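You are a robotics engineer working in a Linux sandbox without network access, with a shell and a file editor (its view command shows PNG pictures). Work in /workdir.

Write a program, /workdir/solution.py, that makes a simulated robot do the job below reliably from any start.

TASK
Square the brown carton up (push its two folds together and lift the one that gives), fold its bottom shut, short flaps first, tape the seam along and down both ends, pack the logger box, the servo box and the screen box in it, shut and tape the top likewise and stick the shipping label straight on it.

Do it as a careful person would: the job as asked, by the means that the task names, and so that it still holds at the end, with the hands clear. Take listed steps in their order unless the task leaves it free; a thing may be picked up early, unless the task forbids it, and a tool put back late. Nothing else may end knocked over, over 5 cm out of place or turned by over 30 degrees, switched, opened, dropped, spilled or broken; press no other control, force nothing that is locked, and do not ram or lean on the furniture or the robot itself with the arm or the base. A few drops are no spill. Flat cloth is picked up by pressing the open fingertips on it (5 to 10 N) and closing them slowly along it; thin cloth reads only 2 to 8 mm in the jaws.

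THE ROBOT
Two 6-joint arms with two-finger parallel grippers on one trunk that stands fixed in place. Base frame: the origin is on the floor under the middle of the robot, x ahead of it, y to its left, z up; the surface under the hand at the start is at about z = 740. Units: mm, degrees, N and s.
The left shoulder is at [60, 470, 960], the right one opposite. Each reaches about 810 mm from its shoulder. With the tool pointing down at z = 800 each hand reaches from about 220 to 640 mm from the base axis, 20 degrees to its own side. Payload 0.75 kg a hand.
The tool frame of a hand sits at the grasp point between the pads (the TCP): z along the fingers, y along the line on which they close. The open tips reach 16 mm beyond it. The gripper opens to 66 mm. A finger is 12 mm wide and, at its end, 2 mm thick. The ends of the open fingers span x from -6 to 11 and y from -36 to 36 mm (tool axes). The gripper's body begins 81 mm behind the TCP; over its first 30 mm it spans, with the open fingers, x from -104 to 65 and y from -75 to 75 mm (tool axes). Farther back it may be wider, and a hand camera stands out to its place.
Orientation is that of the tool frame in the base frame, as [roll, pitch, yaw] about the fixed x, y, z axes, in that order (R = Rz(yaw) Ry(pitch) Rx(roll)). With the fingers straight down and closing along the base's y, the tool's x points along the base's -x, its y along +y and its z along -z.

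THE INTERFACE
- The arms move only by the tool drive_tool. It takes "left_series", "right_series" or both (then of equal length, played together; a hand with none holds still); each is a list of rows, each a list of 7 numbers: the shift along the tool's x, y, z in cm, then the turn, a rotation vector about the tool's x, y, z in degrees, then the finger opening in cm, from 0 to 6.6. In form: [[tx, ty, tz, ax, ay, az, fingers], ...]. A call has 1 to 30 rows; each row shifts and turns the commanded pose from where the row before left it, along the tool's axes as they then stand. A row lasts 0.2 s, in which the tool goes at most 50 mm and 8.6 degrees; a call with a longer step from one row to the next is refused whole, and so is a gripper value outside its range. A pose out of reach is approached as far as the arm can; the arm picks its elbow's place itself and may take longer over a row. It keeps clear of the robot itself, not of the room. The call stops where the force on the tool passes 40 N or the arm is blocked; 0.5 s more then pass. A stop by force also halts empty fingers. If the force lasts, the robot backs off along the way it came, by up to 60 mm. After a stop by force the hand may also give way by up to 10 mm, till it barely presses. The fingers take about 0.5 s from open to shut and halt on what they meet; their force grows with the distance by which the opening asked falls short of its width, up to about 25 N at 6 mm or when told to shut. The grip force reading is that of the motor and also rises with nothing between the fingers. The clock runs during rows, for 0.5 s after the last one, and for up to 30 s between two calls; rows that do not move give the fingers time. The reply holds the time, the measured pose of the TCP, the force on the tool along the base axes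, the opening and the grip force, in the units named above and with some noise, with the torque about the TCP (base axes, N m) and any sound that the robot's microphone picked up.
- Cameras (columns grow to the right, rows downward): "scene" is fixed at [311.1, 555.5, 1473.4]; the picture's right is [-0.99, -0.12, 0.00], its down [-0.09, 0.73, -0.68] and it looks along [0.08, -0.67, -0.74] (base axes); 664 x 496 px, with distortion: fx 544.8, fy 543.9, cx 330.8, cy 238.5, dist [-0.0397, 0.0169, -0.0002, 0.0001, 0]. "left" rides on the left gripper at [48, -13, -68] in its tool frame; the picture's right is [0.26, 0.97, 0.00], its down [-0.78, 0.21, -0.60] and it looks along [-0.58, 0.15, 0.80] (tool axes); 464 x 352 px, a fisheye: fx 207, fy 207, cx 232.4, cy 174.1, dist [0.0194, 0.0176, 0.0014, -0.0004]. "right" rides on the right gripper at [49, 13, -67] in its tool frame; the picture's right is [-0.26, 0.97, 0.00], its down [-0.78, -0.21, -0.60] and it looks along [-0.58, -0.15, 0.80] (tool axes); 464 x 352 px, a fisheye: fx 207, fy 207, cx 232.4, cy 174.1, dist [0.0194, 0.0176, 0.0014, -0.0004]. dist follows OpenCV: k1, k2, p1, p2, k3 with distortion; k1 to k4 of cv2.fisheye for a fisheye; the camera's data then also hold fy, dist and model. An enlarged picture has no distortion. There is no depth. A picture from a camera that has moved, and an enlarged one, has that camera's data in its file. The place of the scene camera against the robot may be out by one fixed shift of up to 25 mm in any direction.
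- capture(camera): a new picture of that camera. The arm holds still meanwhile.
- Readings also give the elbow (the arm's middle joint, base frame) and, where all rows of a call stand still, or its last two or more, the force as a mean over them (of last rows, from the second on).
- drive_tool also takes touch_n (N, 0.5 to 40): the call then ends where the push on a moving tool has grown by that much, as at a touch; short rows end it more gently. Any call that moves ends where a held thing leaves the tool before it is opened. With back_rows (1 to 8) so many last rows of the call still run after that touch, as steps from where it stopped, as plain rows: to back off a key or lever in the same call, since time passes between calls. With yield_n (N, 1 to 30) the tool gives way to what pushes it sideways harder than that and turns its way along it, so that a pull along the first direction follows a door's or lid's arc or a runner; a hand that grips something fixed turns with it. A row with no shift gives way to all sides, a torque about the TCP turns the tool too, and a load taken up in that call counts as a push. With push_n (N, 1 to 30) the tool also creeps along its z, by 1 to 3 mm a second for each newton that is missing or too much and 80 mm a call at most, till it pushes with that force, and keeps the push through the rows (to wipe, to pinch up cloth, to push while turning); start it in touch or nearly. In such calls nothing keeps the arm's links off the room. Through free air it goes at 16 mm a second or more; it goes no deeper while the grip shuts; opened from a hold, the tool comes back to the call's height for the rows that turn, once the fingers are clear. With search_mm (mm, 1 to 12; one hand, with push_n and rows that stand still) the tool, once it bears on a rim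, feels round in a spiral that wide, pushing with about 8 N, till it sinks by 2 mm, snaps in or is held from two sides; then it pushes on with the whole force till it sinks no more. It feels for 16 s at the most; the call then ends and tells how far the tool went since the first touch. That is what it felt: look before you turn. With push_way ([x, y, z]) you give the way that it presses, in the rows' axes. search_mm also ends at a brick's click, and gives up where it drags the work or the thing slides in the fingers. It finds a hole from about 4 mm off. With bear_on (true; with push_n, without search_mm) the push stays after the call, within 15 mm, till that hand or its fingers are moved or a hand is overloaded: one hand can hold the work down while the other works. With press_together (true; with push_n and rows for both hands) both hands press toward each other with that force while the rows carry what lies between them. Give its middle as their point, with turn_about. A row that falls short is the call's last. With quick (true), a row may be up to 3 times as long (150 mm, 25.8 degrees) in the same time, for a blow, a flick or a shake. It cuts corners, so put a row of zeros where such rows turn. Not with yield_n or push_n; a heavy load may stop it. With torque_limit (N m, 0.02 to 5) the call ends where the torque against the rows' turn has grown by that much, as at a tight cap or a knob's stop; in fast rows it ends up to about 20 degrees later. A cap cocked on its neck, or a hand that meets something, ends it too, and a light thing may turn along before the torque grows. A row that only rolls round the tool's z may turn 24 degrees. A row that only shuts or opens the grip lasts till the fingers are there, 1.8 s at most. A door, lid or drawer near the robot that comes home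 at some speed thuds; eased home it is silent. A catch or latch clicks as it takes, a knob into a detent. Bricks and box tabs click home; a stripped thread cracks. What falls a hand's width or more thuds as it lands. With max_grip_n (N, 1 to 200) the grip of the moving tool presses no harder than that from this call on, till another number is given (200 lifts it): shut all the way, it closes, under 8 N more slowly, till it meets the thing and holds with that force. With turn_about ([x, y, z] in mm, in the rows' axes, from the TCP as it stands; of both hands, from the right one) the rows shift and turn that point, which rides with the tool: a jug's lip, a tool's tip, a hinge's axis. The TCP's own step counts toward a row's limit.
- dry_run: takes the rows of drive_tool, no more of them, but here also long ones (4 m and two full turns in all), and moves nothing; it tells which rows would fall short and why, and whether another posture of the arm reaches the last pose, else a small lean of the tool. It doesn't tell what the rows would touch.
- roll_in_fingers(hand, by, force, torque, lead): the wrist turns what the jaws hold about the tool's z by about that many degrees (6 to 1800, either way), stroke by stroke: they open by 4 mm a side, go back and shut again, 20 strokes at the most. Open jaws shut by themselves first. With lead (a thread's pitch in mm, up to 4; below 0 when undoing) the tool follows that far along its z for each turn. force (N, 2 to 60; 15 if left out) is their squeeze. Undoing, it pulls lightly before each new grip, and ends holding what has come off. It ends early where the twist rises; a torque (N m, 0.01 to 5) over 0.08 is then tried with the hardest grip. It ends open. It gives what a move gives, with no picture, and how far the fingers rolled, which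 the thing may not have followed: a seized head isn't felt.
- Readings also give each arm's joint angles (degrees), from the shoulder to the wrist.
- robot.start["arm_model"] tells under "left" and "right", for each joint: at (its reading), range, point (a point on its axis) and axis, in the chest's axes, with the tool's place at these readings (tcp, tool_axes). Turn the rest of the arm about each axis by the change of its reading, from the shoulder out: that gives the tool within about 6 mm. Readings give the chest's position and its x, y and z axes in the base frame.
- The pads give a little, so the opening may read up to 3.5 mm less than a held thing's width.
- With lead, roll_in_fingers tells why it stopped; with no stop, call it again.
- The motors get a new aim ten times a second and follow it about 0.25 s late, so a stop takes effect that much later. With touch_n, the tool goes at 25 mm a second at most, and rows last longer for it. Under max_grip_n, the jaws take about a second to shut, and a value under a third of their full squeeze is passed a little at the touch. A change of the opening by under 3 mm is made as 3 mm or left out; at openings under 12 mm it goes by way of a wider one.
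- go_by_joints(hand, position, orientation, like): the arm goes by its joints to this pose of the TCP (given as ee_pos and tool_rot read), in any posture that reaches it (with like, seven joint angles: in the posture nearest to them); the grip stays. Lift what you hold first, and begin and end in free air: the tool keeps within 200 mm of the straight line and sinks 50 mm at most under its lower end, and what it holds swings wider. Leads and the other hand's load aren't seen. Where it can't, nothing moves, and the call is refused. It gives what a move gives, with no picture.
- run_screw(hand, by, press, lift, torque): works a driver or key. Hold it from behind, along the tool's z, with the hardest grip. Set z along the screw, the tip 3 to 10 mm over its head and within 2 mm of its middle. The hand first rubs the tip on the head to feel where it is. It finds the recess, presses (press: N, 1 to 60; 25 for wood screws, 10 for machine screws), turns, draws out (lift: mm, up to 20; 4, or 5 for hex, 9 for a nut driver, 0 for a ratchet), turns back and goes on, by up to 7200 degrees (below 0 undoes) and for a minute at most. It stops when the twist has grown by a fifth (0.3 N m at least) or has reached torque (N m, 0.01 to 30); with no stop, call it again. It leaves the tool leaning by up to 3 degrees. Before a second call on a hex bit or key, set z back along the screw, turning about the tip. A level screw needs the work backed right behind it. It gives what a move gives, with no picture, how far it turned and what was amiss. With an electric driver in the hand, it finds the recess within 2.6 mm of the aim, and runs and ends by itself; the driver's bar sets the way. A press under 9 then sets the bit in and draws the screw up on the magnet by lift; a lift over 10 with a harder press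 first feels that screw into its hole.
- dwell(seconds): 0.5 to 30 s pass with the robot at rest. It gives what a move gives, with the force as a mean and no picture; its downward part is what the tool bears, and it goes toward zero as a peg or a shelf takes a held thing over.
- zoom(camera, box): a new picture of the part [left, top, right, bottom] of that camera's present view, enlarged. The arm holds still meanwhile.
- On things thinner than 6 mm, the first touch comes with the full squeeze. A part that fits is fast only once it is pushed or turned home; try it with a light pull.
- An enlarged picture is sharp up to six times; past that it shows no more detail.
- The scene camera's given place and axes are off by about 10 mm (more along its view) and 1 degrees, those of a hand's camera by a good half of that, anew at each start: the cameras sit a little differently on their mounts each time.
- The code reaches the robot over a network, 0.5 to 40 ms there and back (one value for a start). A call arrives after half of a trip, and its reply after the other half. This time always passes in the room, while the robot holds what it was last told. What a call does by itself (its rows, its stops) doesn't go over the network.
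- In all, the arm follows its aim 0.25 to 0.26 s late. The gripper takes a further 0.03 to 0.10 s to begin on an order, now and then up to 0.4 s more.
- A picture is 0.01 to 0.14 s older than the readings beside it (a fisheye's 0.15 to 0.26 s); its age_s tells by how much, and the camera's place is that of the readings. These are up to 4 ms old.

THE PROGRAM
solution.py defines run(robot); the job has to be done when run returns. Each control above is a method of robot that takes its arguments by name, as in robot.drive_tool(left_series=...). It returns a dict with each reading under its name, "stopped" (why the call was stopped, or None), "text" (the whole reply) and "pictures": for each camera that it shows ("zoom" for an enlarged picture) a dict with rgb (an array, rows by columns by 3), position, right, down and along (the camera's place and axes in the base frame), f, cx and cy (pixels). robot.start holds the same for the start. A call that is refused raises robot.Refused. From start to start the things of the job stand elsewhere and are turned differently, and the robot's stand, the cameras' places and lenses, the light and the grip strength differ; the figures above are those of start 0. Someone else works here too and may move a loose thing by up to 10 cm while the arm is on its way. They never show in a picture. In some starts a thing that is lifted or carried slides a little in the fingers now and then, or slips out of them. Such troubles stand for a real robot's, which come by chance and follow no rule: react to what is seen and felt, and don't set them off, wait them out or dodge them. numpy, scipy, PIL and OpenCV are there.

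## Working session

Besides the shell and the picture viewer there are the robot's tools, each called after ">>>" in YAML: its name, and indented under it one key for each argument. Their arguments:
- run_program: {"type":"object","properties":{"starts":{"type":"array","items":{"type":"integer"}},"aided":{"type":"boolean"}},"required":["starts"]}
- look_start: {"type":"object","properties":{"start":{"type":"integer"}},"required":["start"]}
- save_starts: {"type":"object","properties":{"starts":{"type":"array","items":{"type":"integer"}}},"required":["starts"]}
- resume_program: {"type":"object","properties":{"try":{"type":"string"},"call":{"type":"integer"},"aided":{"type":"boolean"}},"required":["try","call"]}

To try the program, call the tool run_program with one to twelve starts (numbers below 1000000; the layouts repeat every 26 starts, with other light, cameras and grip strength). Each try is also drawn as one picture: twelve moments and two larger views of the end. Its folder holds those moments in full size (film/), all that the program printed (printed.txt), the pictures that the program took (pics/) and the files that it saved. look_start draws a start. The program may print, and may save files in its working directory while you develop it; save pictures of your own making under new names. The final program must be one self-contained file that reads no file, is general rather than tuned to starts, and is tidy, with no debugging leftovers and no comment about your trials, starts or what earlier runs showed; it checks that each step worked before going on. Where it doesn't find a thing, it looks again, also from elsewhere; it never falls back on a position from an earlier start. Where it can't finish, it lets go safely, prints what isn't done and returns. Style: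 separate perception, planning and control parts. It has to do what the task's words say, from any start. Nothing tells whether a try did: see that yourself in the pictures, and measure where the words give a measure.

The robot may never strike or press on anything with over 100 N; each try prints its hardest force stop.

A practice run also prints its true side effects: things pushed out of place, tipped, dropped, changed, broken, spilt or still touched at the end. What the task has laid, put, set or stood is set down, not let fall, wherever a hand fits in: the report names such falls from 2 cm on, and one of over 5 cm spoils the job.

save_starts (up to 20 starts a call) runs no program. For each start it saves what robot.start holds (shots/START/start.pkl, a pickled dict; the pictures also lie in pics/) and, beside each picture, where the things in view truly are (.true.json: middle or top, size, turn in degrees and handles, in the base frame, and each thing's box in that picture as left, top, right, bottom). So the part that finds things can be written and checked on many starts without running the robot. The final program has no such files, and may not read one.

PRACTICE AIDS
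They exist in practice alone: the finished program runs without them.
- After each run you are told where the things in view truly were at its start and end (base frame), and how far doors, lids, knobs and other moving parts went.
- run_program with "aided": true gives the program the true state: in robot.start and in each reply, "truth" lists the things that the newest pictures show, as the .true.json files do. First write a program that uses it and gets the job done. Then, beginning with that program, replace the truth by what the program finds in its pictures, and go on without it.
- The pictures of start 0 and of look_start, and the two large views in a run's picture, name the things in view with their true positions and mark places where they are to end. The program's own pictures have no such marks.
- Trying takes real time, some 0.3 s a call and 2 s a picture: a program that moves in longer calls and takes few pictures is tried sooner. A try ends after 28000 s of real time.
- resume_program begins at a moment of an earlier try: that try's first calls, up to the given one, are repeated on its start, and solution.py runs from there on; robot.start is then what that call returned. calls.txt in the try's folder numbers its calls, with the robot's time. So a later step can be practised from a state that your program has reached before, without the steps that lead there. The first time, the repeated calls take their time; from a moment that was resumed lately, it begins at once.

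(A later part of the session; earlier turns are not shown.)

```bash
cd /workdir && cat dev/core.py && cat dev/dbg.py
```

```text
"""geometry, kinematics, low-level control"""
import numpy as np
from scipy.spatial.transform import Rotation

SIDES = ('left', 'right')
X, Y, Z = np.eye(3)
TABLE = 740.0


def vec(*a):
    return np.array(a, float)


def unit(v):
    return np.asarray(v, float) / np.linalg.norm(v)


def norm(v):
    return float(np.linalg.norm(v))


def sind(a):
    return np.sin(np.radians(a))


def cosd(a):
    return np.cos(np.radians(a))


def atand(y, x):
    return np.degrees(np.arctan2(y, x))


def wrap(a, period=360):
    return (a + period / 2) % period - period / 2


def cross(a, b):
    return np.array([a[1] * b[2] - a[2] * b[1], a[2] * b[0] - a[0] * b[2], a[0] * b[1] - a[1] * b[0]])


def turn(v):
    """Rotation matrix of a rotation vector in degrees."""
    a = norm(v)
    if a < 1e-9:
        return np.eye(3)
    x, y, z = v / a
    k = np.array([[0, -z, y], [z, 0, -x], [-y, x, 0]])
    return np.eye(3) + sind(a) * k + (1 - cosd(a)) * k @ k


def rotvec(R):
    return Rotation.from_matrix(R).as_rotvec(degrees=True)


def axes(z, x=None, y=None):
    """Right-handed axes with this z, and x or y as near to the given one as can be."""
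    z = unit(z)
    y = unit(cross(z, x)) if y is None else unit(y - z * (y @ z))
    return np.c_[cross(y, z), y, z]


class Pose:
    def __init__(self, p=(0, 0, 0), R=np.eye(3)):
        self.p, self.R = np.array(p, float), R

    def __matmul__(self, other):
        return Pose(self.at(other.p), self.R @ other.R)

    def __add__(self, shift):
        return Pose(self.p + shift, self.R)

    def __sub__(self, shift):
        return Pose(self.p - shift, self.R)

    def inv(self):
        return Pose(-self.p @ self.R, self.R.T)

    def at(self, *point):
        return np.array(point if len(point) == 3 else point[0], float) @ self.R.T + self.p

    def local(self, point):
        return (point - self.p) @ self.R

    def nudged(self, d):
        return Pose(self.p + d[:3], turn(d[3:]) @ self.R)

    def minus(self, other):
        return np.r_[self.p - other.p, rotvec(self.R @ other.R.T)]

    def turned(self, v, about):
        R = turn(v)
        return Pose(about + R @ (self.p - about), R @ self.R)

    def toward(self, other, share):
        return self.nudged(other.minus(self) * share)


UPPER, FORE, HAND = np.hypot(300, 60), 300.0, 199.7
LIMITS = np.array([[-175, -104, 2, -175, -105, -175], [175, 70, 178, 175, 126, 175]], float)
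TOOL_AXES = np.array([[0, 0, 1], [0, 1, 0], [-1, 0, 0.]])
SIGN = {'left': 1, 'right': -1}


def shoulder(side):
    return vec(60, 470 * SIGN[side], 960)


def chain(side, q):
    """Tool pose, and a point and the direction of each joint's axis."""
    s, S = SIGN[side], shoulder(side)
    upper = turn(-s * q[0] * Z) @ turn(q[1] * Y)
    elbow = S + upper @ vec(60, 0, 300)
    fore = upper @ turn((q[2] - 90) * Y)
    wrist = elbow + fore[:, 0] * FORE
    hand = fore @ turn(-s * q[3] * X) @ turn(q[4] * Y)
    tool = Pose(wrist + hand[:, 0] * HAND, hand @ turn(-s * q[5] * X) @ TOOL_AXES)
    return (tool, np.array([S, S, elbow, wrist, wrist, wrist]),
            np.array([-s * Z, upper[:, 1], upper[:, 1], -s * fore[:, 0], hand[:, 1], -s * hand[:, 0]]))


def fk(side, q):
    return chain(side, q)[0]


def ik(side, pose, near=None, margin=0, by_bend=False):
    """Joint angles for a pose (the wrist's posture nearest to near), or None."""
    s = SIGN[side]
    w = pose.p - pose.R[:, 2] * HAND - shoulder(side)
    d = norm(w)
    if not 60 < d < UPPER + FORE - 1:
        return None
    azimuth, rise = atand(w[1], w[0]), atand(w[2], np.hypot(w[0], w[1]))
    upper = rise + np.degrees(np.arccos((UPPER ** 2 + d * d - FORE ** 2) / (2 * UPPER * d)))
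    fore = rise - np.degrees(np.arccos((FORE ** 2 + d * d - UPPER ** 2) / (2 * FORE * d)))
    q2 = atand(300, 60) - upper
    T = (turn(azimuth * Z) @ turn(-fore * Y)).T @ pose.R
    z, found = T[:, 2], []
    for flip in (1, -1):
        bend = flip * np.degrees(np.arccos(np.clip(z[0], -1, 1)))
        roll = atand(flip * z[1], -flip * z[2])
        rest = (turn(roll * X) @ turn(bend * Y)).T @ T
        found.append(vec(-s * azimuth, q2, 90 - fore - q2, -s * roll, bend, -s * atand(rest[2, 1], rest[1, 1])))
    q = found[0] if near is None else min(found, key=lambda q: np.abs(wrap(q - near))[[4] if by_bend else [3, 4, 5]].sum())
    if margin is None or (np.all(q > LIMITS[0] + margin) and np.all(q < LIMITS[1] - margin)):
        return q
    return None


def weight_torques(side, q, load=(0, Z)):
    tool, points, dirs = chain(side, q)
    S, elbow, wrist = points[1:4]
    parts = [(.8, (S + elbow) / 2, 1), (.8, elbow + (wrist - elbow) * .61, 2), (.85, tool.at(0, 0, -107), 5),
             (load[0], tool.at(load[1]), 5)]
    tau = np.zeros(6)
    for mass, centre, last in parts:
        arm = (centre - points) / 1000
        tau[:last + 1] += (9.81 * mass * (dirs[:, 1] * arm[:, 0] - dirs[:, 0] * arm[:, 1]))[:last + 1]
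    return tau


def posture(side, poses, now=None):
    """(room to the joints' ends in degrees, first joint angles) of the wrist posture that suits a path best."""
    found = []
    for near in (vec(0, 0, 0, 0, 90, 0), vec(0, 0, 0, 0, -90, 0)) if now is None else (now,):
        room, path = 60, []
        for pose in poses:
            q = ik(side, pose, path[-1] if path else near, None, by_bend=not path and now is None)
            if q is None:
                room = -360
                break
            step = np.abs(q - path[-1]).max() if path else 0
            room = min(room, *(q - LIMITS[0]), *(LIMITS[1] - q), 2 * (q[2] - 20), 90 - step)
            path.append(q)
        found.append((room - .02 * np.abs([q[3:] for q in path] or 0).mean(), path[0] if path else None))
    return max(found, key=lambda f: f[0])


SAG, GIVE = vec(0, .137, .125, .68, .32, .3), vec(.73, .17, .15, .62, .31, 3)
DRAG, DRAG_LOAD = vec(.13, .2, .5, .2, .3, .2), vec(0, .09, 0, 0, 0, 0)


class Failed(Exception):
    pass


class Arm:
    """What is known of one arm. Poses are true ones: the readings corrected by the joints' offsets."""

    def __init__(self, side, reading):
        self.side = side
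        self.offset = np.zeros(6)
        self.fix = np.zeros(6)
        self.lead = np.zeros(6)
        self.load = (0, Z)
        self.push = (np.zeros(3), 16 * Z)
        self.grip = 66.0
        self.read(reading)
        self.goal = self.pose
        self.aim = self.q
        self.sent = self.reading

    def read(self, r):
        s = self.side
        self.reading = Pose(r[s + '_ee_pos'], Rotation.from_euler('xyz', r[s + '_tool_rot'], degrees=True).as_matrix())
        joints = np.delete(np.array(r[s + '_joint angles'], float), 2)
        q = ik(s, self.reading, joints, None)
        self.q = joints if q is None or np.abs(q - joints).max() > 3 else q
        self.force = np.array(r[s + '_contact_force'], float)
        self.moment = np.array(r[s + '_moment'], float)
        self.gap, self.squeeze = r[s + '_finger_gap'], r[s + '_grasp_force']

    @property
    def pose(self):
        return fk(self.side, self.q + self.offset)

    @property
    def error(self):
        return self.pose.minus(self.goal)

    def command(self, goal, near, lead, posture=False):
        """Joint target, friction lead and the pose to command so that the tool truly comes to goal."""
        q = ik(self.side, goal.nudged(self.fix), near, None)
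        if q is None or np.any(np.abs(q - near) > 100) or np.any((q - self.offset - LIMITS[0]) * (LIMITS[1] - q + self.offset) < 0):
            raise Failed(f'the {self.side} hand cannot reach {goal.p.round()}')
        q = q - self.offset
        tau = weight_torques(self.side, q, self.load)
        drag = DRAG + DRAG_LOAD * np.abs(tau)
        lead = np.zeros(6) if lead is None else np.clip(lead + 8 * (q - near), -drag, drag)
        tool, points, dirs = chain(self.side, q)
        force, point = self.push
        press = np.cross(dirs, tool.at(point) - points) @ force / 1000
        return q, lead, fk(self.side, q - SAG * tau + GIVE * press + lead)


class Control:
    def __init__(self, robot):
        self.robot = robot
        self.arms = {s: Arm(s, robot.start) for s in SIDES}
        self.reply = robot.start

    def __getitem__(self, side):
        return self.arms[side]

    def call(self, name, **args):
        reply = getattr(self.robot, name)(**args)
        if 'left_ee_pos' in reply:
            self.reply = reply
            for arm in self.arms.values():
                arm.read(reply)
        return reply

    def done(self):
        pass

    def jump(self, side, goal, near=None):
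        """Go by the joints, through free air."""
        arm = self[side]
        arm.fix = np.zeros(6)
        q = ik(side, goal, near)
        if q is None:
            raise Failed(f'the {side} hand cannot reach {goal.p.round()}')
        q, _, sent = arm.command(goal, q, None)
        reply = self.call('go_by_joints', hand=side, position=sent.p.tolist(), like=np.insert(q, 2, 0).tolist(),
                          orientation=Rotation.from_matrix(sent.R).as_euler('xyz', degrees=True).tolist())
        arm.goal, arm.aim, arm.sent, arm.lead = goal, q, sent, np.zeros(6)
        if reply['stopped']:
            arm.goal, arm.aim, arm.sent = arm.pose, arm.q, arm.reading
        self.done()
        return not reply['stopped']

    def move(self, paths, speed=150, spin=30, grip={}, wait=0, relax=True, **options):
        """Move the hands together through their lists of poses; False if the robot stopped on the way."""
        paths = {s: p if isinstance(p, list) else [p] for s, p in paths.items()}
        goals = {s: [self[s].goal] for s in paths}
        for i in range(max(map(len, paths.values()))):
            ends = {s: p[min(i, len(p) - 1)] or goals[s][-1] for s, p in paths.items()}
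            steps = [ends[s].minus(goals[s][-1]) for s in paths]
            n = int(np.ceil(max(max(norm(d[:3]) / speed, norm(d[3:]) / spin, .01) for d in steps) * 5 - 1e-6))
            for s in paths:
                goals[s] += [goals[s][-1].toward(ends[s], (k + 1) / n) for k in range(n)]
        plan = {}
        for s in paths:
            arm = self[s]
            arm.grip = grip.get(s, arm.grip)
            plan[s] = [(arm.goal, arm.aim, arm.lead, arm.sent)]
            for goal in goals[s][1:] + goals[s][-1:] * (wait + relax):
                plan[s].append((goal, *arm.command(goal, *plan[s][-1][1:3])))
            if relax:
                plan[s].append((goals[s][-1], *arm.command(goals[s][-1], plan[s][-1][1], None)))
        for i in reversed(range(1, len(plan[s]))):
            steps = [rows[i][3].minus(rows[i - 1][3]) for rows in plan.values()]
            n = int(max(max(norm(d[:3]) / 45, norm(d[3:]) / 8) for d in steps)) + 1
            for rows in plan.values():
                rows[i:i] = [(*rows[i][:3], rows[i - 1][3].toward(rows[i][3], k / n)) for k in range(1, n)]
        count = len(plan[s]) - 1
        for first in range(0, count, 30):
            part = {s: plan[s][first:first + 31] for s in plan}
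            series = {s + '_series': [[*(a[3].local(b[3].p) / 10).tolist(), *rotvec(a[3].R.T @ b[3].R).tolist(), self[s].grip / 10]
                                      for a, b in zip(rows, rows[1:])] for s, rows in part.items()}
            stopped = self.call('drive_tool', **series, **options)['stopped']
            for s, rows in part.items():
                arm = self[s]
                arm.goal, arm.aim, arm.lead, arm.sent = rows[-1]
                if stopped:
                    arm.goal, arm.aim, arm.lead, arm.sent = min(rows, key=lambda r: norm(r[3].minus(arm.reading)))
                    if f'({s} hand)' in stopped or len(part) == 1:
                        arm.goal, arm.aim, arm.lead, arm.sent = arm.pose, arm.q, np.zeros(6), arm.reading
            self.done()
            if stopped:
                return False
        return True

    def trim(self, *sides, tol=1.2, free=(), tries=3):
        """Correct what is left between the hands and their goals, but for the free directions."""
        for _ in range(tries):
            off = []
            for s in sides:
                e = self[s].error
                for d in free:
                    e[:3] -= d * (e[:3] @ d)
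                if norm(e[:3]) > tol or norm(e[3:]) > max(1, tol / 2):
                    self[s].fix = np.clip(self[s].fix - .8 * np.clip(e, -10, 10), -25, 25)
                    off.append(s)
            if not off or not self.move({s: None for s in off}):
                break

    def follow(self, paths, gain=.7, most=30, **options):
        """Go through the poses one by one against a load, making up for what the arms give way."""
        for poses in zip(*paths.values()):
            if not self.move(dict(zip(paths, poses)), relax=False, **options):
                return False
            for s in paths:
                self[s].fix[:3] = np.clip(self[s].fix[:3] - gain * self[s].error[:3], -most, most)
        return True
import pickle,glob,os
from core import *
from base import Cam
np.set_printoptions(precision=1, suppress=True, linewidth=220)
CAL={0:dict(left=vec(-.34,-.56,.92,1.23,-.91,-4.4),right=vec(-.1,-.19,.09,-.15,.94,4.3))}
def f0(a): return '['+' '.join(f'{x:.0f}' for x in a)+']'
def f1(a): return '['+' '.join(f'{x:.1f}' for x in a)+']'
class Dev(Control):
    def __init__(s,robot,st=None):
        super().__init__(robot); s.n=0; s.mem={}; s.truth={}
        if st in CAL:
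            for h in SIDES: s[h].offset=CAL[st][h]; s[h].goal=s[h].pose
        if robot.start.get('clock',1)>0:
            best=1e9
            for f in sorted(glob.glob('/workdir/runs/*/st2.pkl'),key=os.path.getmtime)[-40:]:
                with open(f,'rb') as fh:
                    while True:
                        try: e=pickle.load(fh)
                        except Exception: break
                        d=abs(e['clock']-s.reply['clock'])+np.abs(e['pos']-s.key()).sum()*.1
                        if d<=best: best=d; t=e
            print('resumed; match',round(best,2),'call',t['n'])
            s.arms,s.mem,s.n,s.truth=t['arms'],t['mem'],t['n'],t['truth']
        for a in s.arms.values():
            if not hasattr(a,'push'): a.push=(np.zeros(3),16*Z)
        s.upd(robot.start)
    def key(s): return np.r_[s.reply['left_ee_pos'],s.reply['right_ee_pos']]
    def upd(s,r):
        for t in r.get('truth',[]) or []: s.truth[t['name']]=t
    def call(s,name,**k):
        s.n+=1; r=super().call(name,**k); s.upd(r)
        if r.get('stopped'): print(f'[{s.n}] STOP',r['stopped'][:110])
        for l in r['text'].split('\n'):
            if any(w in l for w in('sound','heard','microph','short')): print(f'[{s.n}] >>',l[:200])
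        return r
    def done(s):
        with open('st2.pkl','ab') as f: pickle.dump(dict(clock=s.reply['clock'],pos=s.key(),arms=s.arms,mem=s.mem,n=s.n,truth=s.truth),f)
    def cap(s,c):
        r=s.call('capture',camera=c); s.done(); return Cam(r['pictures'][c])
    def zoom(s,c,box):
        r=s.call('zoom',camera=c,box=[int(b) for b in box]); s.done(); return Cam(r['pictures']['zoom'])
    def zoomat(s,cam,c,P,half):
        u=cam.proj(P)[0]; H,W=cam.rgb.shape[:2]; hx=half; hy=half*.75
        u=np.clip(u,[hx,hy],[W-hx,H-hy])
        return s.zoom(c,[u[0]-hx,u[1]-hy,u[0]+hx,u[1]+hy])
    def T(s,n): return s.truth[n]
    def now(s,n): return s.truth.get('brown carton '+n,{}).get('now',np.nan)
    def show(s,tag='',hs=SIDES):
        print(f'[{s.n}] {tag}',*[f'| {h[0].upper()} {f0(s[h].pose.p)} e{f0(s[h].error)} F{f0(s[h].force)} g{s[h].gap:.0f}' for h in hs])
    def carton(s):
        t=s.truth; c=t.get('brown carton',{}); bw=t.get('brown carton back wall',{}).get('centre',[]); g=lambda n:f'{s.now(n):.0f}'
        print(f"     C {f0(c.get('centre',[]))} y{c.get('yaw')} t{c.get('tilt')} bw{f0(bw)} ang {g('left wall')}/{g('right wall')} bot(f,r,b,l)",*[g(w+' bottom flap') for w in('front','right','back','left')],' top',*[g(w+' top flap') for w in('front','right','back','left')])
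    def gun(s,tag=''):
        t=s.truth['red tape gun']; P=s['right'].pose
        print(f"     gun {tag} c{f0(t['centre'])} y{t['yaw']} t{t['tilt']} in hand: c{f0(P.local(vec(*t['centre'])))} h{f0(P.local(vec(*t['handles'][0])))}")
    def box(s,cam='scene'):
        from shapes import carton_slabs,WALLS
        r=s.call('capture',camera=cam); s.done(); T={t['name']:t for t in r['truth']}
        nm=[('brown carton' if (w,p)==('front','wall') else f'brown carton {w} {p}') for w in WALLS for p in('wall','bottom flap','top flap')]
        th=[T[n]['now'] if 'back' not in n else 180-T[n]['now'] for n in nm[3::3] if n in T][0]
        fl=[T.get(n,{}).get('now',0) for n in nm[1::3]+nm[2::3]]
        S=carton_slabs(th,fl); A=np.array([x[0].p for x,n in zip(S,nm) if n in T]); B=np.array([T[n]['centre'] for n in nm if n in T])
        Rm=Rotation.align_vectors(B-B.mean(0),A-A.mean(0))[0].as_matrix(); P=Pose(B.mean(0)-Rm@A.mean(0),Rm)
        print(f"     box {f0(P.p)} u{np.round(Rm[:,0],2).tolist()} v{np.round(Rm[:,1],2).tolist()} th{th:.0f} bot(f,r,b,l)",*[f"{T[n]['now']:.0f}" if n in T else '-' for n in nm[1::3]],'top',*[f"{T[n]['now']:.0f}" if n in T else '-' for n in nm[2::3]],f'res {np.abs(P.at(A)-B).max():.1f}')
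        return P
def tip(p,Rm): return Pose(p-Rm[:,2]*16,Rm)
```

```bash
cd /workdir && cat solution.py && echo ------- && cat runs/051_start0/solution.py && echo ------ && cat runs/052_start0/solution.py && echo ----- && cat runs/049_start0/solution.py
```

```text
import sys; sys.path.insert(0,'/workdir/dev')
from dbg import *
I=Pose((-42,18,23),np.c_[(-cosd(37.5),0,sind(37.5)),Y,(-sind(37.5),0,-cosd(37.5))])
def run(robot):
    c=Dev(robot,0); L,R=c['left'],c['right']
    B=c.box(); c.mem['T']=T=Pose(B.at(0,-45.5,0),axes(Z,x=B.R[:,2]))
    def nw():
        t=T.local(L.pose.at(0,-L.gap/2-2,16)); p=c.now('back bottom flap')
        return f"long {c.now('front bottom flap')}/{p} sw {c.now('back top flap')} {f0(c.T('brown carton back wall')['centre'])} tip {f1(t)} over {t[2]-(76.75-t[0])/np.tan(np.radians(p)):.1f} F{f0(L.force)} g{L.gap}"
    def hold(x,a,z,e=26,gap=66):
        Rm=axes(X*cosd(e)-Z*sind(e),x=Y); return T@Pose(vec(x,a,z+2)-Rm@vec(0,-(gap/2+2),16),Rm)
    def gun(a,z,ph):
        gx=Y*cosd(ph)-Z*sind(ph); gy=Y*sind(ph)+Z*cosd(ph); G=Pose((0,0,0),np.c_[gx,gy,cross(gx,gy)])
        return T@(G+(vec(0,a,z)-G.at(142,-51,0)))@I.inv()
    L.push=(-24*Z,vec(0,-35,16)); c.move(dict(left=hold(26,-85,0,32)),speed=30,relax=False,wait=10); print('hard',nw())
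    L.push=(0*Z,Z)
    for z in (8,16,30): c.move(dict(left=hold(26,-85,z,32)),speed=40); print(z,nw())
    L.push=(-9*Z,vec(0,-43,0)); c.move(dict(left=hold(26,-85,0,23)),speed=30,relax=False); print('flat',nw())
    P=[R.goal+Z*120,R.goal+vec(20,60,180),gun(20,140,10)+X*90,gun(105,70,30)+X*40,gun(105,25,42)]
    c.move(dict(right=P),speed=120); c.trim('right')
    R.push=(-Z*8,I.at(142,-51,0)); c.move(dict(right=gun(105,13.5,42)),speed=30,relax=False); print('down',nw())
    c.move(dict(right=gun(85,13.5,42)),speed=30,relax=False); print('roll',nw())
    L.push=(0*Z,Z)
    for z in (0,8,16): c.move(dict(left=hold(26,-85,z,23)),speed=40); print(z,nw())
-------
import sys; sys.path.insert(0,'/workdir/dev')
from dbg import *
I=Pose((-42,21,24),np.c_[(-cosd(36.5),0,sind(36.5)),Y,(-sind(36.5),0,-cosd(36.5))])
def run(robot):
    c=Dev(robot,0); L,R=c['left'],c['right']; T=c.mem['T']
    nw=lambda:f"long {c.now('front bottom flap')}/{c.now('back bottom flap')} sw {c.now('back top flap')} {c.now('left wall')} {f0(c.T('brown carton back wall')['centre'])}"
    def hold(x,a,z,e=26,gap=66):
        Rm=axes(X*cosd(e)-Z*sind(e),x=Y); return T@Pose(vec(x,a,z+2)-Rm@vec(0,-(gap/2+2),16),Rm)
    def gun(a,z,ph):
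        gx=Y*cosd(ph)-Z*sind(ph); gy=Y*sind(ph)+Z*cosd(ph); G=Pose((0,0,0),np.c_[gx,gy,cross(gx,gy)])
        return T@(G+(vec(0,a,z)-G.at(142,-51,0)))@I.inv()
    L.push=(0*Z,Z); L.fix[:]=0; L.goal=L.pose; c.move(dict(left=L.goal+Z*70),speed=60)
    B=c.box(); c.mem['T']=T=Pose(B.at(0,-45.5,0),axes(Z,x=B.R[:,2]))
    c.move(dict(left=[hold(32,-85,70),hold(32,-85,58)])); c.trim('left')
    for z in (45,30,15,0):
        L.push=(-Z*np.interp(z,[0,45],[14,6]),vec(0,-43,0)); c.move(dict(left=hold(32,-85,z)),speed=50,relax=False); print(z,nw(),f0(L.force),f1(L.error))
    B=c.box(); c.mem['T']=T=Pose(B.at(0,-45.5,0),axes(Z,x=B.R[:,2]))
    P=[R.goal+Z*120,gun(-20,130,20),gun(105,60,40),gun(105,25,45)]; print(posture('right',P,R.q),R.q)
    c.move(dict(right=P),speed=120); c.trim('right'); c.cap('scene'); c.gun(); c.show()
    def pic():
        sc=c.cap('scene'); c.zoomat(sc,'scene',T.at(0,20,0),90)
    R.push=(-Z*8,I.at(142,-51,0)); c.move(dict(right=gun(105,13.5,45)),speed=30,relax=False); c.show('down'); print(nw()); pic()
    c.move(dict(right=gun(85,13.5,45)),speed=30,relax=False); c.show('roll'); print(nw()); pic(); print(c.reply['text'][-600:]); print([k for k in c.truth])
------
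import sys; sys.path.insert(0,'/workdir/dev')
from dbg import *
I=Pose((-42,21,24),np.c_[(-cosd(36.5),0,sind(36.5)),Y,(-sind(36.5),0,-cosd(36.5))])
def run(robot):
    c=Dev(robot,0); L,R=c['left'],c['right']
    B=c.box(); c.mem['T']=T=Pose(B.at(0,-45.5,0),axes(Z,x=B.R[:,2]))
    nw=lambda:f"long {c.now('front bottom flap')}/{c.now('back bottom flap')} sw {c.now('back top flap')} {c.now('left wall')} {f0(c.T('brown carton back wall')['centre'])}"
    def hold(x,a,z,e=26,gap=66):
        Rm=axes(X*cosd(e)-Z*sind(e),x=Y); return T@Pose(vec(x,a,z+2)-Rm@vec(0,-(gap/2+2),16),Rm)
    def gun(a,z,ph):
        gx=Y*cosd(ph)-Z*sind(ph); gy=Y*sind(ph)+Z*cosd(ph); G=Pose((0,0,0),np.c_[gx,gy,cross(gx,gy)])
        return T@(G+(vec(0,a,z)-G.at(142,-51,0)))@I.inv()
    P=[R.goal+Z*120,R.goal+vec(20,60,180),gun(20,140,10)+X*90,gun(105,70,30)+X*40,gun(105,25,45)]
    c.move(dict(right=P),speed=120); c.trim('right'); c.cap('scene'); c.gun(); c.show()
    def pic():
        sc=c.cap('scene'); c.zoomat(sc,'scene',T.at(0,20,0),90); c.gun()
    R.push=(-Z*8,I.at(142,-51,0)); c.move(dict(right=gun(105,13.5,45)),speed=30,relax=False); c.show('down'); print(nw()); pic()
    c.move(dict(right=gun(75,13.5,45)),speed=30,relax=False); c.show('roll'); print(nw()); pic()
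    L.push=(0*Z,Z); c.move(dict(left=[hold(32,-85,15),hold(-45,-85,20)]),speed=80); print(nw())
    c.move(dict(left=[hold(-45,-20,20,gap=0)]),grip=dict(left=0)); L.push=(-10*Z,16*Z); c.move(dict(left=hold(-45,-20,0,gap=0)),speed=30,relax=False); c.show('side'); print(nw())
    for a in (30,-30,-90):
        c.move(dict(right=gun(a,13.5,45)),speed=40,relax=False); c.show('roll'); print(nw()); pic()
    print([k for k in c.truth if 'carton' not in k])
-----
import sys; sys.path.insert(0,'/workdir/dev')
from dbg import *
def run(robot):
    c=Dev(robot,0); L,R=c['left'],c['right']
    B=c.box(); u,v,w=B.R.T; T=Pose(B.at(0,-45.5,0),axes(Z,x=w)); c.mem['T']=T
    nw=lambda:f"{c.now('left bottom flap')}/{c.now('right bottom flap')} long {c.now('front bottom flap')}/{c.now('back bottom flap')} sw {c.now('back top flap')} {c.now('left wall')} {f0(c.T('brown carton back wall')['centre'])}"
    def iron(way,psi,e,s,a,lift=0):
        Rm=axes(X*cosd(e)-Z*sind(e),x=Y)
        p=Y*a+way*X*(76.75-75*sind(psi)+1.75*cosd(psi))+Z*(75*cosd(psi)+1.75*sind(psi)+lift)
        return T@Pose(p-Rm@vec(0,-(35+.4*s),16-s),Rm)
    def leave(h):
        c[h].fix[:]=0; g=c[h].goal; n=-SIGN[h]*u
        out=g.R[:,1]*np.sign(g.R[2,1]); z=g.R[:,2]; g=g+out*7-z*4
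        go({h:g},grip={h:32},speed=25,wait=1); go({h:g-z*28},speed=60)
        go({h:[g-z*36+n*50,g-z*36+n*120+Z*15,g-z*36+n*140+Z*100]},speed=80); print('left off',h,nw())
    def go(p,**k):
        while not c.move(p,**k) and 'left the tool' in c.reply['stopped']: p={h:(q[-1] if isinstance(q,list) else q) for h,q in p.items()}
    leave('left')
    first=lambda p,l=0:iron(-1,p,23,20,25,l)
    P=[first(39,80)+Y*130,first(39,30),first(39,10)]
    L.grip=66; go(dict(left=None)); c.jump('left',P[0],posture('left',P)[1])
    go(dict(left=P[1:])); c.trim('left'); L.push=(-7*Z,vec(0,-43,0)); go(dict(left=first(41)),speed=30,relax=False); print(nw(),f0(L.force))
    leave('right')
    for p in range(50,91,10):
        c.follow(dict(left=[first(p)]),speed=60); print(p,nw(),f0(L.force),f0(L.fix[:3]))
    if c.now('front bottom flap')<70: return
    L.push=(0*Z,Z); L.fix[:]=0; go(dict(left=[first(70),first(50),first(40,15)]),speed=60); 
    B=c.box(); T=Pose(B.at(0,-45.5,0),axes(Z,x=B.R[:,2]))
    second=lambda p,l=0:iron(1,p,np.interp(p,[25,90],[38,26]),np.interp(p,[0,90],[25,25]),0,l)
    go(dict(left=[first(40,50),second(0,25),second(0,6)])); c.trim('left')
    for p in (0,6,12,18,24,30,40,50,60,70,80,90):
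        L.push=(-Z*np.interp(p,[15,45,60,75],[14,7,6,11]),vec(0,-45,-9)); z=L.fix[2]
        c.follow(dict(left=[second(p,np.interp(p,[15,40],[-2,0]))]),speed=60)
        if p<30: L.fix[2]=z
        print(p,nw(),f0(L.force),f0(L.fix[:3]),f1(L.error[:3]),L.gap)
    B=c.box(); c.mem['T']=T=Pose(B.at(0,-45.5,0),axes(Z,x=B.R[:,2])); c.done(); c.show()
```

```bash
cd /workdir && cat runs/058_start0/printed.txt && cat dev/shapes.py dev/hand.py && ls runs/058_start0 runs/058_start0/pics
```

```text
resumed; match 0.0 call 178
     box [319 -5 861] u[0.02, -1.0, -0.0] v[0.0, 0.0, -1.0] th90 bot(f,r,b,l) 89 90 90 90 top 6 -1 3 - res 1.1
hard long 87.9/90.3 sw 3.7 [396 -4 862] tip [23.7 -87.6 2.3] over 2.6 F[-4 14 19] g62.8
8 long 79.8/80.4 sw 1.2 [396 -2 867] tip [23.7 -85.4 14.5] over 5.6 F[-1 2 -1] g66.0
16 long 76.7/77.9 sw 1.2 [398 -1 872] tip [23.8 -84.9 20.8] over 9.4 F[4 -22 2] g65.5
30 long 66.8/70.8 sw 1.2 [404 -2 889] tip [23.8 -85.2 35.8] over 17.4 F[3 -20 3] g65.8
flat long 89.6/90.0 sw 1.2 [408 2 866] tip [34.8 -82.6 3.9] over 3.9 F[4 -1 10] g64.2
[190] >> heard: rip
down long 90.0/90.3 sw 1.2 [409 2 864] tip [36.1 -82.1 2.3] over 2.6 F[3 -1 10] g64.3
[191] >> heard: rip
roll long 90.0/90.3 sw 1.2 [409 2 864] tip [36.1 -82.1 2.3] over 2.6 F[3 -1 10] g64.3
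0 long 90.0/90.3 sw 1.2 [409 2 864] tip [35.5 -82.3 2.4] over 2.6 F[5 -7 -3] g65.2
8 long 89.4/90.0 sw 1.2 [407 3 871] tip [32.5 -80.7 7.7] over 7.7 F[1 7 -5] g66.0
16 long 89.2/90.0 sw 1.2 [407 3 874] tip [31.6 -80.5 11.2] over 11.2 F[1 2 -8] g66.0
"""models of the things"""
from core import *

BOARD, FLAP = 3.5, 75.0
WALLS = ('front', 'right', 'back', 'left')


def carton_slabs(skew=90., flaps=np.zeros(8)):
    """(pose, half size) of each wall, its bottom flap and its top flap; x runs along the carton, y to its top."""
    d = vec(cosd(skew), 0, sind(skew)) * 75
    hinges = [-110 * X - d, 110 * X - d, 110 * X + d, -110 * X + d]
    slabs = []
    for i in range(4):
        a, b = hinges[i], hinges[(i + 1) % 4]
        along = unit(b - a)
        inward = cross(along, Y)
        length, height = norm(b - a) / 2, (45.5, 41.7)[i % 2]
        middle = (a + b - inward * BOARD) / 2
        slabs.append((Pose(middle, np.c_[along, Y, inward]), vec(length, height, BOARD / 2)))
        for end, fold in ((-Y, flaps[i]), (Y, flaps[i + 4])):
            out = end * cosd(fold) + inward * sind(fold)
            slabs.append((Pose(middle + end * height + out * FLAP / 2, np.c_[along, out, cross(along, out)]),
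                          vec(length - BOARD, FLAP / 2, BOARD / 2)))
    return slabs
from core import *
from scipy.spatial import ConvexHull
from shapes import *
def boxv(x,y,z): return np.array([(a,b,c) for a in x for b in y for c in z],float)
def samples(V,step=1.5):
    H=ConvexHull(V); out=[]
    for s in H.simplices:
        a,b,c=V[s]; n=int(max(norm(b-a),norm(c-a),norm(c-b))/step)+1
        i,j=np.meshgrid(np.arange(n+1),np.arange(n+1)); m=i+j<=n
        out.append(a+np.outer(i[m]/n,b-a)+np.outer(j[m]/n,c-a))
    P=np.vstack(out); return P[np.unique((P/step*1.5).round(),axis=0,return_index=True)[1]]
FINGER=samples(np.vstack([boxv((-3.5,8.5),(0,2),[16]),boxv((-21,23),(4,20),[-29]),boxv((-28,28),(6.5,28),[-52]),boxv((-19,19),(7,28),[-81])]))
RAIL=samples(np.vstack([boxv((-8,8),(-75,75),[-71]),boxv((-22,22),(-75,75),(-83,-106))]),3); BODY=samples(boxv((-35,30),(-28,28),(-106,-230)),4)
EYE=samples(boxv((20,65),(-24,-2),(-76,-100)),3); D405=samples(np.vstack([boxv([-104],(-25,25),[-102]),boxv([-116],(-25,25),[-125]),boxv([-72],(-25,25),[-146]),boxv([-62],(-25,25),[-122])]),3)
def parts(side,gap):
    m=vec(1,-1,1)
    return dict(fp=FINGER+Y*gap/2,fm=(FINGER+Y*gap/2)*m,rail=RAIL,body=BODY,eye=EYE*(1 if side=='left' else m),d405=D405)
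def sdf(P,slab):
    d=np.abs(slab[0].local(P))-slab[1]
    return np.linalg.norm(np.maximum(d,0),axis=1)+np.minimum(d.max(1),0)
NAMES=[f'{w}.{p}' for w in WALLS for p in ('wall','bot','top')]
def near(side,pose,gap,slabs,names=NAMES,lim=8):
    out={}
    for k,P in parts(side,gap).items():
        W=pose.at(P)
        for n,s in zip(names,slabs):
            d=sdf(W,s); i=d.argmin()
            if d[i]<lim: out[k,n]=(round(float(d[i]),1),P[i].round().astype(int).tolist())
    return out
def placed(B,flaps,skew=90): return [(B@p,h) for p,h in carton_slabs(skew,flaps)]
from scipy.spatial import cKDTree
def cyl(c,r,z): return np.array([(c[0]+r*cosd(a),c[1]+r*sind(a),k) for a in range(0,360,15) for k in z])
GUN=dict(roll=samples(cyl((38,7.5),55,(-25,25)),3),handle=samples(boxv((-153,-23),(-27,-7),(-20,20)),3),roller=samples(cyl((142,-51),11.5,(-25,25)),2),
  blade=samples(boxv((122,132),(-38,-30),(-25,25)),2),plate=samples(np.array([(a,b,k) for a,b in((-40,-25),(-40,35),(70,35),(147,-46),(140,-57),(60,-25)) for k in(-29,-26)],float),3))
def cloud(side,pose,gap): return {k:pose.at(v) for k,v in parts(side,gap).items()}
def apart(A,B):
    return min((round(float(cKDTree(a).query(b[::3])[0].min())),k,l) for k,a in A.items() for l,b in B.items())
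runs/058_start0:
calls.txt
film
film.png
pics
printed.txt
solution.py
st2.pkl

runs/058_start0/pics:
206_scene.json
206_scene.png
207_scene.json
207_scene.png
```

View /workdir/start0/pics/000_scene.png

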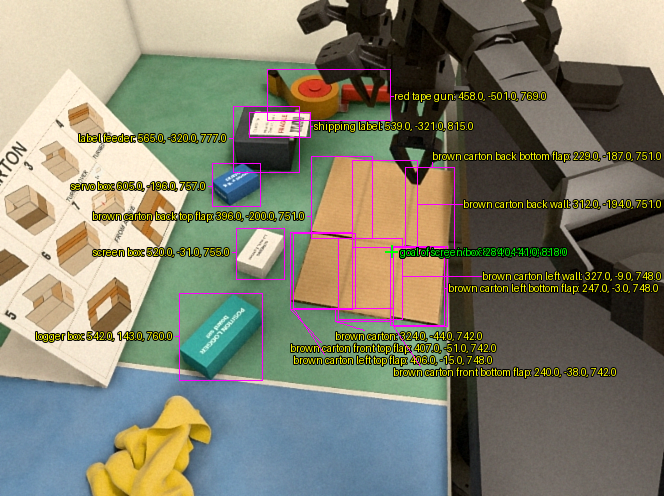

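```bash
cd /workdir && for r in 017 025 036 045 050; do echo "=== $r"; cat runs/${r}_start0/solution.py; done; cat tmp/scan.py
```

```text
=== 017
import sys; sys.path.insert(0,'/workdir/dev')
from dbg import *
def run(robot):
    c=Dev(robot,0); L,R=c['left'],c['right']; K=[]
    tip=lambda p,Rm:Pose(p-Rm[:,2]*16,Rm)
    now=lambda: c.now('left wall')
    bw=c.T('brown carton back wall'); a=vec(*bw['pivot'])-vec(*c.T('brown carton left wall')['centre']); u=unit(a*vec(1,1,0)); v=cross(Z,u); o=vec(*bw['centre'][:2],740)-150*u
    P=lambda a,z,w=0: o+u*a+v*w+Z*z
    tl,tr=48,47
    RL=axes(u*sind(tl)-Z*cosd(tl),x=-v); RR=axes(-u*sind(tr)-Z*cosd(tr),x=-v)
    def log():
        pv=vec(*c.T('brown carton back wall')['pivot']); tp=R.pose.at(0,0,16)
        for A in (L,R): K.append((A.side,A.q,ik(A.side,A.sent,A.q),A.force,A.moment))
        pickle.dump(K,open('K.pkl','wb'))
        return f"{R.force@u:.0f}/{L.force@u:.0f},z{tp[2]-pv[2]:.1f},u{(tp-pv)@u:.0f}:{now()}"
    c.jump('left',tip(P(-130,100),RL)); c.jump('right',tip(P(280,100),RR))
    c.move(dict(left=tip(P(-116,12),RL),right=tip(P(275,12),RR)),grip=dict(left=0,right=0)); c.trim(*SIDES); c.cap('scene')
    c.move(dict(left=tip(P(-116,-2),RL),right=tip(P(275,-2),RR)),speed=30); c.show('down')
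    z0=R.pose.at(0,0,16)[2]-740; print('tip on table',z0,L.pose.at(0,0,16)[2]-740)
    hz=z0+7.5
    c.move(dict(right=tip(P(267,hz),RR)),speed=30); c.trim('right',tol=.6)
    out=[]
    for d in range(0,-60,-3):
        for A in (L,R): A.fix[:3]-=.5*v*(A.error[:3]@v)
        R.fix[2]-=.5*R.error[2]
        c.move(dict(right=tip(P(260+d,hz),RR),left=L.goal+u*(1.5 if d<-8 else 0)),speed=30,relax=False); out.append(log())
        if R.force@u>27 or now()>5: break
    print(*out); c.show('pushed'); out=[]
    for k in range(8):
        c.move(dict(right=R.goal+Z*3),speed=30,relax=False); out.append(log())
    print(*out); c.show('lifted'); c.mem.update(u=u,v=v,o=o); c.cap('scene'); c.carton()
    if now()<5: return
    th=now(); t=R.pose.at(0,0,16); H=t-150*(u*cosd(th)+Z*sind(th))
    L.fix[:]=0; R.fix[:]=0; Lp=L.pose-Z*3
    for th in range(15,100,10):
        c.move(dict(right=tip(H+(150-8)*(u*cosd(th)+Z*sind(th)),RR),left=Lp),speed=40,relax=False); print(th,log(),f0(R.force),f0(R.error))
    c.cap('scene'); c.carton()
    c.move(dict(right=R.goal+Z*15+u*25),speed=30); c.carton()
    c.call('dwell',seconds=3);c.cap('scene'); c.carton()
    c.call('dwell',seconds=20);c.cap('scene'); c.carton()
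=== 025
import sys; sys.path.insert(0,'/workdir/dev')
from dbg import *
import time
def run(robot):
    c=Dev(robot,0); L,R=c['left'],c['right']; u,v=c.mem['u'],c.mem['v']
    tip=lambda p,Rm:Pose(p-Rm[:,2]*16,Rm)
    now=lambda: c.now('left wall')
    c.cap('scene'); th=now(); t=R.pose.at(0,0,16); H=t-150*(u*cosd(th)+Z*sind(th)); print(H,th)
    c.move(dict(left=[L.goal-u*15+Z*15,L.goal-u*120+Z*250]))
    def at(th,r=143):
        tl=np.interp(th,[90,140],[47,5]); return tip(H+r*(u*cosd(th)+Z*sind(th)),axes(-u*sind(tl)-Z*cosd(tl),x=-v))
    def back(top):
        out=[]
        for th in range(top,25,-10):
            c.move(dict(right=at(th,min(143+(top-th)*.7,165))),speed=60,relax=False); out.append(f'{th}:{now()}')
        print(' back',*out)
    for top in (120,):
        for th in range(100,171,10):
            c.move(dict(right=at(th)),speed=40,relax=False); print(th,now(),f0(R.force),f0(R.error),f0(c.T('brown carton')['centre']))
        c.cap('scene'); c.carton(); back(170)
    c.cap('scene'); c.carton()
=== 036
import sys; sys.path.insert(0,'/workdir/dev')
from dbg import *
def run(robot):
    c=Dev(robot,0); L,R=c['left'],c['right']
    c.move(dict(right=R.goal+vec(0,-100,200),left=L.goal+Z*60))
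    B=c.box(); u,v,w=B.R.T
    t=unit(Z-Y)
    def hold(B,gap,tau=8): return {h:B@tip(vec(-SIGN[h]*(113.5+gap+6*sind(tau)),0,25),axes(SIGN[h]*X*cosd(tau)-t*sind(tau),x=-t)) for h in SIDES}
    up=B+Z*80; end=Pose((320,0,740+120.5+35),np.c_[-Y,-Z,X])
    P=[up]+[up.toward(end,k/8) for k in range(1,9)]
    for h in SIDES:
        m,q=posture(h,[hold(p,0)[h] for p in [B]+P]); print(h,m,q); c.jump(h,hold(B,25)[h]+Z*90,q)
    c.move(hold(B,12),grip=dict(left=66,right=66)); c.trim(*SIDES); c.move(hold(B,0),speed=30)
    for h in SIDES: c[h].push=(SIGN[h]*u*10,16*Z)
    c.move(hold(B,0),speed=30); c.show(f'clamped')
    c.move({h:[hold(p,0)[h] for p in P] for h in SIDES},speed=100,spin=30); c.show('up'); c.box()
    end=end-Z*35
    c.move(hold(end,0),speed=50); c.show('down'); c.box()
    for h in SIDES: c[h].push=(0*u,16*Z)
    c.move(hold(end,0),speed=50); c.move(hold(end,30),speed=80); B=c.box(); u,v,w=B.R.T
    def arc(H,n):
        def at(phi):
            r=np.interp(phi,[0,90,135],[62,62,50]); d=Z*cosd(phi)+n*sind(phi); o=Z*sind(phi)-n*cosd(phi); a=np.interp(phi,[0,45,90,135],[82,50,42,28])
            return tip(H+d*r+o*np.interp(phi,[45,90],[2.5,6]),axes(-Z*cosd(a)+n*sind(a),x=-n))
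        return at
    A=dict(left=arc(B.at(-111.75,-41.7,0),u),right=arc(B.at(111.75,-41.7,0),-u))
    for h in SIDES: print(posture(h,[A[h](p) for p in range(-20,140,20)],c[h].q))
    c.move({h:A[h](-15) for h in SIDES},grip=dict(left=56,right=56)); c.trim(*SIDES); c.cap('scene')
    nw=lambda:f"{c.now('left bottom flap')}/{c.now('right bottom flap')}"
    for p in range(0,146,9):
        ok=c.follow({h:[A[h](p)] for h in SIDES},speed=60); print(p,nw(),c.now('left wall'),f0(L.force),f0(R.force),f0(L.fix[:3]),f0(R.fix[:3]))
        if not ok or max(L.force[2],R.force[2])>22: break
    c.box()
    for h in SIDES: c[h].fix[:]=0
    c.move({h:[A[h](q) for q in range(p,50,-15)] for h in SIDES},speed=60)
    c.move({h:c[h].goal+Z*70+SIGN[h]*Y*50 for h in SIDES}); c.box()
=== 045
import sys; sys.path.insert(0,'/workdir/dev')
from dbg import *
def run(robot):
    c=Dev(robot,0); L,R=c['left'],c['right']
    B=c.box(); u,v,w=B.R.T; T=Pose(B.at(0,-45.5,0),axes(Z,x=w)); c.mem['T']=T
    def hand(h,way,a,b,z,g,be,off=0):
        b,be,off=b*way,be*way,off*way
        n=SIGN[h]*Y; up=Z*cosd(be)+X*sind(be)
        return T@tip(vec(b,SIGN[h]*a,z)+off*cross(Y,up),axes(-up*cosd(g)-n*sind(g),x=-n))
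    def pin(h,a,b,z,g,be,gap): return hand(h,-1,a,b,z,g,be,gap/2+2)
    path=[(135,56,56,32,-38,66),(116,56,55,30,-38,66),(106,57,54,28,-38,66),(95,58,49,26,-38,66),(85,60,44,24,-38,66),(77,61,35,22,-38,66),(70,62,27,20,-38,66),(66,62,18,20,-38,66),(63,62,8,20,-38,66),(60,63,-3,20,-38,66),
      (58,67,-4,20,-40,60),(57,71,-4,20,-41,50),(56,73,-4,20,-42,40),(55,73,-4,20,-43,29),(54,73,-4,20,-44,19),(52,73,-4,20,-46,9)]
    c.move({h:c[h].goal+Z*70-SIGN[h]*u*20 for h in SIDES},grip=dict(left=66,right=66))
    for h in SIDES:
        m,q=posture(h,[pin(h,*p) for p in path]); c.jump(h,pin(h,160,56,70,32,-38,66),q)
    c.move({h:pin(h,*path[0]) for h in SIDES}); c.trim(*SIDES); c.cap('scene')
    nw=lambda:f"{c.now('left bottom flap')}/{c.now('right bottom flap')} long {c.now('front bottom flap')}/{c.now('back bottom flap')} sw {c.now('back top flap')} {c.now('left wall')} {f0(c.T('brown carton back wall')['centre'])}"
    for k,p in enumerate(path[1:]):
        ok=c.follow({h:[pin(h,*p)] for h in SIDES},speed=60,grip={h:p[5] for h in SIDES})
        if not ok and 'left the tool' in c.reply['stopped']: ok=c.follow({h:[pin(h,*p)] for h in SIDES},speed=60,grip={h:p[5] for h in SIDES})
        if k>5: print(p[1:3],nw(),f0(L.force),f0(R.force),f0(L.fix[:3]),f0(R.fix[:3]),f1([L.gap,R.gap,L.squeeze]))
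        if not ok or max(L.force[2],R.force[2])>28: return
    c.box()
    R.fix[:]=0; g=R.goal
    c.move(dict(right=g),grip=dict(right=24),wait=2); c.move(dict(right=g-g.R[:,2]*100),speed=80); print(nw())
    def press(h,way,psi,gap,lean,lift=0,r=57):
        return hand(h,way,65,76.75-r*sind(psi)+(2+lift)*cosd(psi),r*cosd(psi)+(2+lift)*sind(psi),12,lean*(1-psi/90),-gap/2)
    first=lambda p,l=0:press('right',-1,p,28,10,l)
    c.move(dict(right=[first(40,6)+Z*70,first(40,6)]),grip=dict(right=28)); c.trim('right'); c.move(dict(right=first(42)),speed=30); print(nw())
    L.fix[:]=0; g=L.goal
    c.move(dict(left=g),grip=dict(left=24),wait=2); print(nw()); c.move(dict(left=g-g.R[:,2]*100),speed=80); print(nw())
    for p in range(50,91,10):
        c.follow(dict(right=[first(p)]),speed=60); print(p,nw(),f0(R.force),f0(R.fix[:3]))
    c.move(dict(right=press('right',-1,90,0,0)),grip=dict(right=0),speed=20,relax=False)
    second=lambda p,l=0:press('left',1,p,38,25,l)
    c.move(dict(left=[second(0,10)+Z*50,second(0,10)]),grip=dict(left=38)); c.trim('left')
    for p in range(0,91,10):
        c.follow(dict(left=[second(p)]),speed=60); print(p,nw(),f0(L.force),f0(L.fix[:3]))
    c.box()
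    L.fix[2]-=3; c.move(dict(left=None),relax=False)
    R.fix[:]=0; c.move(dict(right=R.goal+vec(0,-100,100))); c.box(); c.show()
=== 050
import sys; sys.path.insert(0,'/workdir/dev')
from dbg import *
I=Pose((-42,21,24),np.c_[(-cosd(36.5),0,sind(36.5)),Y,(-sind(36.5),0,-cosd(36.5))])
def run(robot):
    c=Dev(robot,0); L,R=c['left'],c['right']; T=c.mem['T']
    nw=lambda:f"long {c.now('front bottom flap')}/{c.now('back bottom flap')} sw {c.now('back top flap')} {c.now('left wall')} {f0(c.T('brown carton back wall')['centre'])}"
    def hold(x,a,z,e=26,gap=66):
        Rm=axes(X*cosd(e)-Z*sind(e),x=Y); return T@Pose(vec(x,a,z+2)-Rm@vec(0,-(gap/2+2),16),Rm)
    def gun(a,z,ph):
        gx=Y*cosd(ph)-Z*sind(ph); gy=Y*sind(ph)+Z*cosd(ph); G=Pose((0,0,0),np.c_[gx,gy,cross(gx,gy)])
        return T@(G+(vec(0,a,z)-G.at(142,-51,0)))@I.inv()
    t=c.T('red tape gun'); G=Pose(t['centre'],turn(Z*t['yaw'])); H=Pose((-42,-17,-4),axes(-Z,y=Y))
    c.jump('right',G@H+Z*150,vec(0,0,0,0,90,0)); c.move(dict(right=G@H+Z*50),grip=dict(right=44)); c.trim('right')
    c.move(dict(right=G@H),speed=50); c.trim('right'); c.move(dict(right=None),grip=dict(right=0),wait=4)
    R.load=(.33,I.at(25,-5,0)); c.move(dict(right=R.goal+Z*150),speed=50); c.cap('scene'); c.gun()
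    L.push=(0*Z,Z); L.fix[:]=0; L.goal=L.pose; c.move(dict(left=L.goal+Z*70),speed=60)
    B=c.box(); c.mem['T']=T=Pose(B.at(0,-45.5,0),axes(Z,x=B.R[:,2]))
    c.move(dict(left=[hold(32,-85,70),hold(32,-85,58)])); c.trim('left')
    for z in (45,30,15,0):
        L.push=(-Z*np.interp(z,[0,45],[14,6]),vec(0,-43,0)); c.move(dict(left=hold(32,-85,z)),speed=50,relax=False); print(z,nw(),f0(L.force),f1(L.error))
    B=c.box(); c.mem['T']=T=Pose(B.at(0,-45.5,0),axes(Z,x=B.R[:,2]))
    P=[R.goal+Z*120,gun(-20,130,20),gun(105,60,40),gun(105,25,45)]; print(posture('right',P,R.q),R.q)
    c.move(dict(right=P),speed=120); c.trim('right'); c.cap('scene'); c.gun(); c.show()
    def pic():
        sc=c.cap('scene'); c.zoomat(sc,'scene',T.at(0,20,0),90)
    R.push=(-Z*8,I.at(142,-51,0)); c.move(dict(right=gun(105,13.5,45)),speed=30,relax=False); c.show('down'); print(nw()); pic()
    c.move(dict(right=gun(85,13.5,45)),speed=30,relax=False); c.show('roll'); print(nw()); pic(); print(c.reply['text'][-600:]); print([k for k in c.truth])
import sys; sys.path.insert(0,'dev')
from core import *
tip=lambda p,R:Pose(p-R[:,2]*16,R)
def hand(h,way,a,b,z,g,be,off=0):
    b,be,off=b*way,be*way,off*way
    n=SIGN[h]*Y; up=Z*cosd(be)+X*sind(be)
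    return tip(vec(b,SIGN[h]*a,z)+off*cross(Y,up),axes(-up*cosd(g)-n*sind(g),x=-n))
path=[(160,56,70,32,-38,66),(135,56,56,32,-38,66),(106,57,54,28,-38,66),(85,60,44,24,-38,66),(70,62,27,20,-38,66),(60,63,-3,20,-38,66),(56,73,-4,20,-42,40),(52,73,-4,20,-46,9),(100,60,20,20,-46,32),(180,60,35,20,-46,32)]
pin=lambda h,way:[hand(h,way,*p[:5],p[5]/2+2) for p in path]
def side(way,es,a,sx):
    return [tip(vec(way*(76.75-70*sind(p)),a,70*cosd(p)),axes(-way*X*cosd(e)-Z*sind(e),x=sx*Y)) for p,e in es]
I=Pose((-42,20,24),np.c_[(-cosd(36.5),0,sind(36.5)),Y,(-sind(36.5),0,-cosd(36.5))])
def gun(a,z,ph,flip=False):
    gx=Y*cosd(ph)-Z*sind(ph); gy=Y*sind(ph)+Z*cosd(ph); G=Pose((0,0,0),np.c_[gx,gy,cross(gx,gy)])
    G=G+(vec(0,a,z)-G.at(142,-51,0)); return G@I.inv()
def rep(side,P):
    m,q=posture(side,P)
    if m<-100: return '   --   '
    Q=[q]
    for p in P[1:]: Q.append(ik(side,p,Q[-1],None))
    Q=np.array(Q); return f'{m:4.0f}/{np.abs(Q[:,4]).min():3.0f}'
def best(side,Ps): return max((rep(side,P) for P in Ps),key=lambda s:-999 if '--' in s else float(s.split('/')[0]))
if __name__=='__main__':
  print('                 pinL+    pinR+    pinL-    pinR-    ironR+   foldL-   ironL-   foldR+   holdN    holdF    gun55    gun70')
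  for th in (15,30,45,60):
    for x,y in ((330,-20),(330,-70),(380,-20),(380,-70)):
      for zh in (906,832):
        T=Pose((x,y,zh),turn(-th*Z)); W=lambda P:[T@p for p in P]
        iron=[(30,24),(60,24),(90,24)]; fold=[(-10,20),(45,35),(90,50)]
        o=[rep('left',W(pin('left',1))),rep('right',W(pin('right',1))),rep('left',W(pin('left',-1))),rep('right',W(pin('right',-1))),
           best('right',[W(side(1,iron,-30,s)) for s in(1,-1)]),best('left',[W(side(-1,fold,0,s)) for s in(1,-1)]),
           best('left',[W(side(-1,iron,30,s)) for s in(1,-1)]),best('right',[W(side(1,fold,0,s)) for s in(1,-1)]),
           rep('left',W([tip(vec(0,-80,z),axes(-Z+.2*Y,x=Y)) for z in (80,0)])),rep('left',W([tip(vec(0,50,z),axes(-Z-.2*Y,x=-Y)) for z in (80,0)]))]
        for ph in (55,70): o.append(rep('right',W([gun(a,z,ph) for a,z in((140,-50),(125,-50),(125,12),(0,12),(-125,12),(-125,-50))])))
        print(f'{th:3d} {x} {y:4d} {zh}',*o)
```

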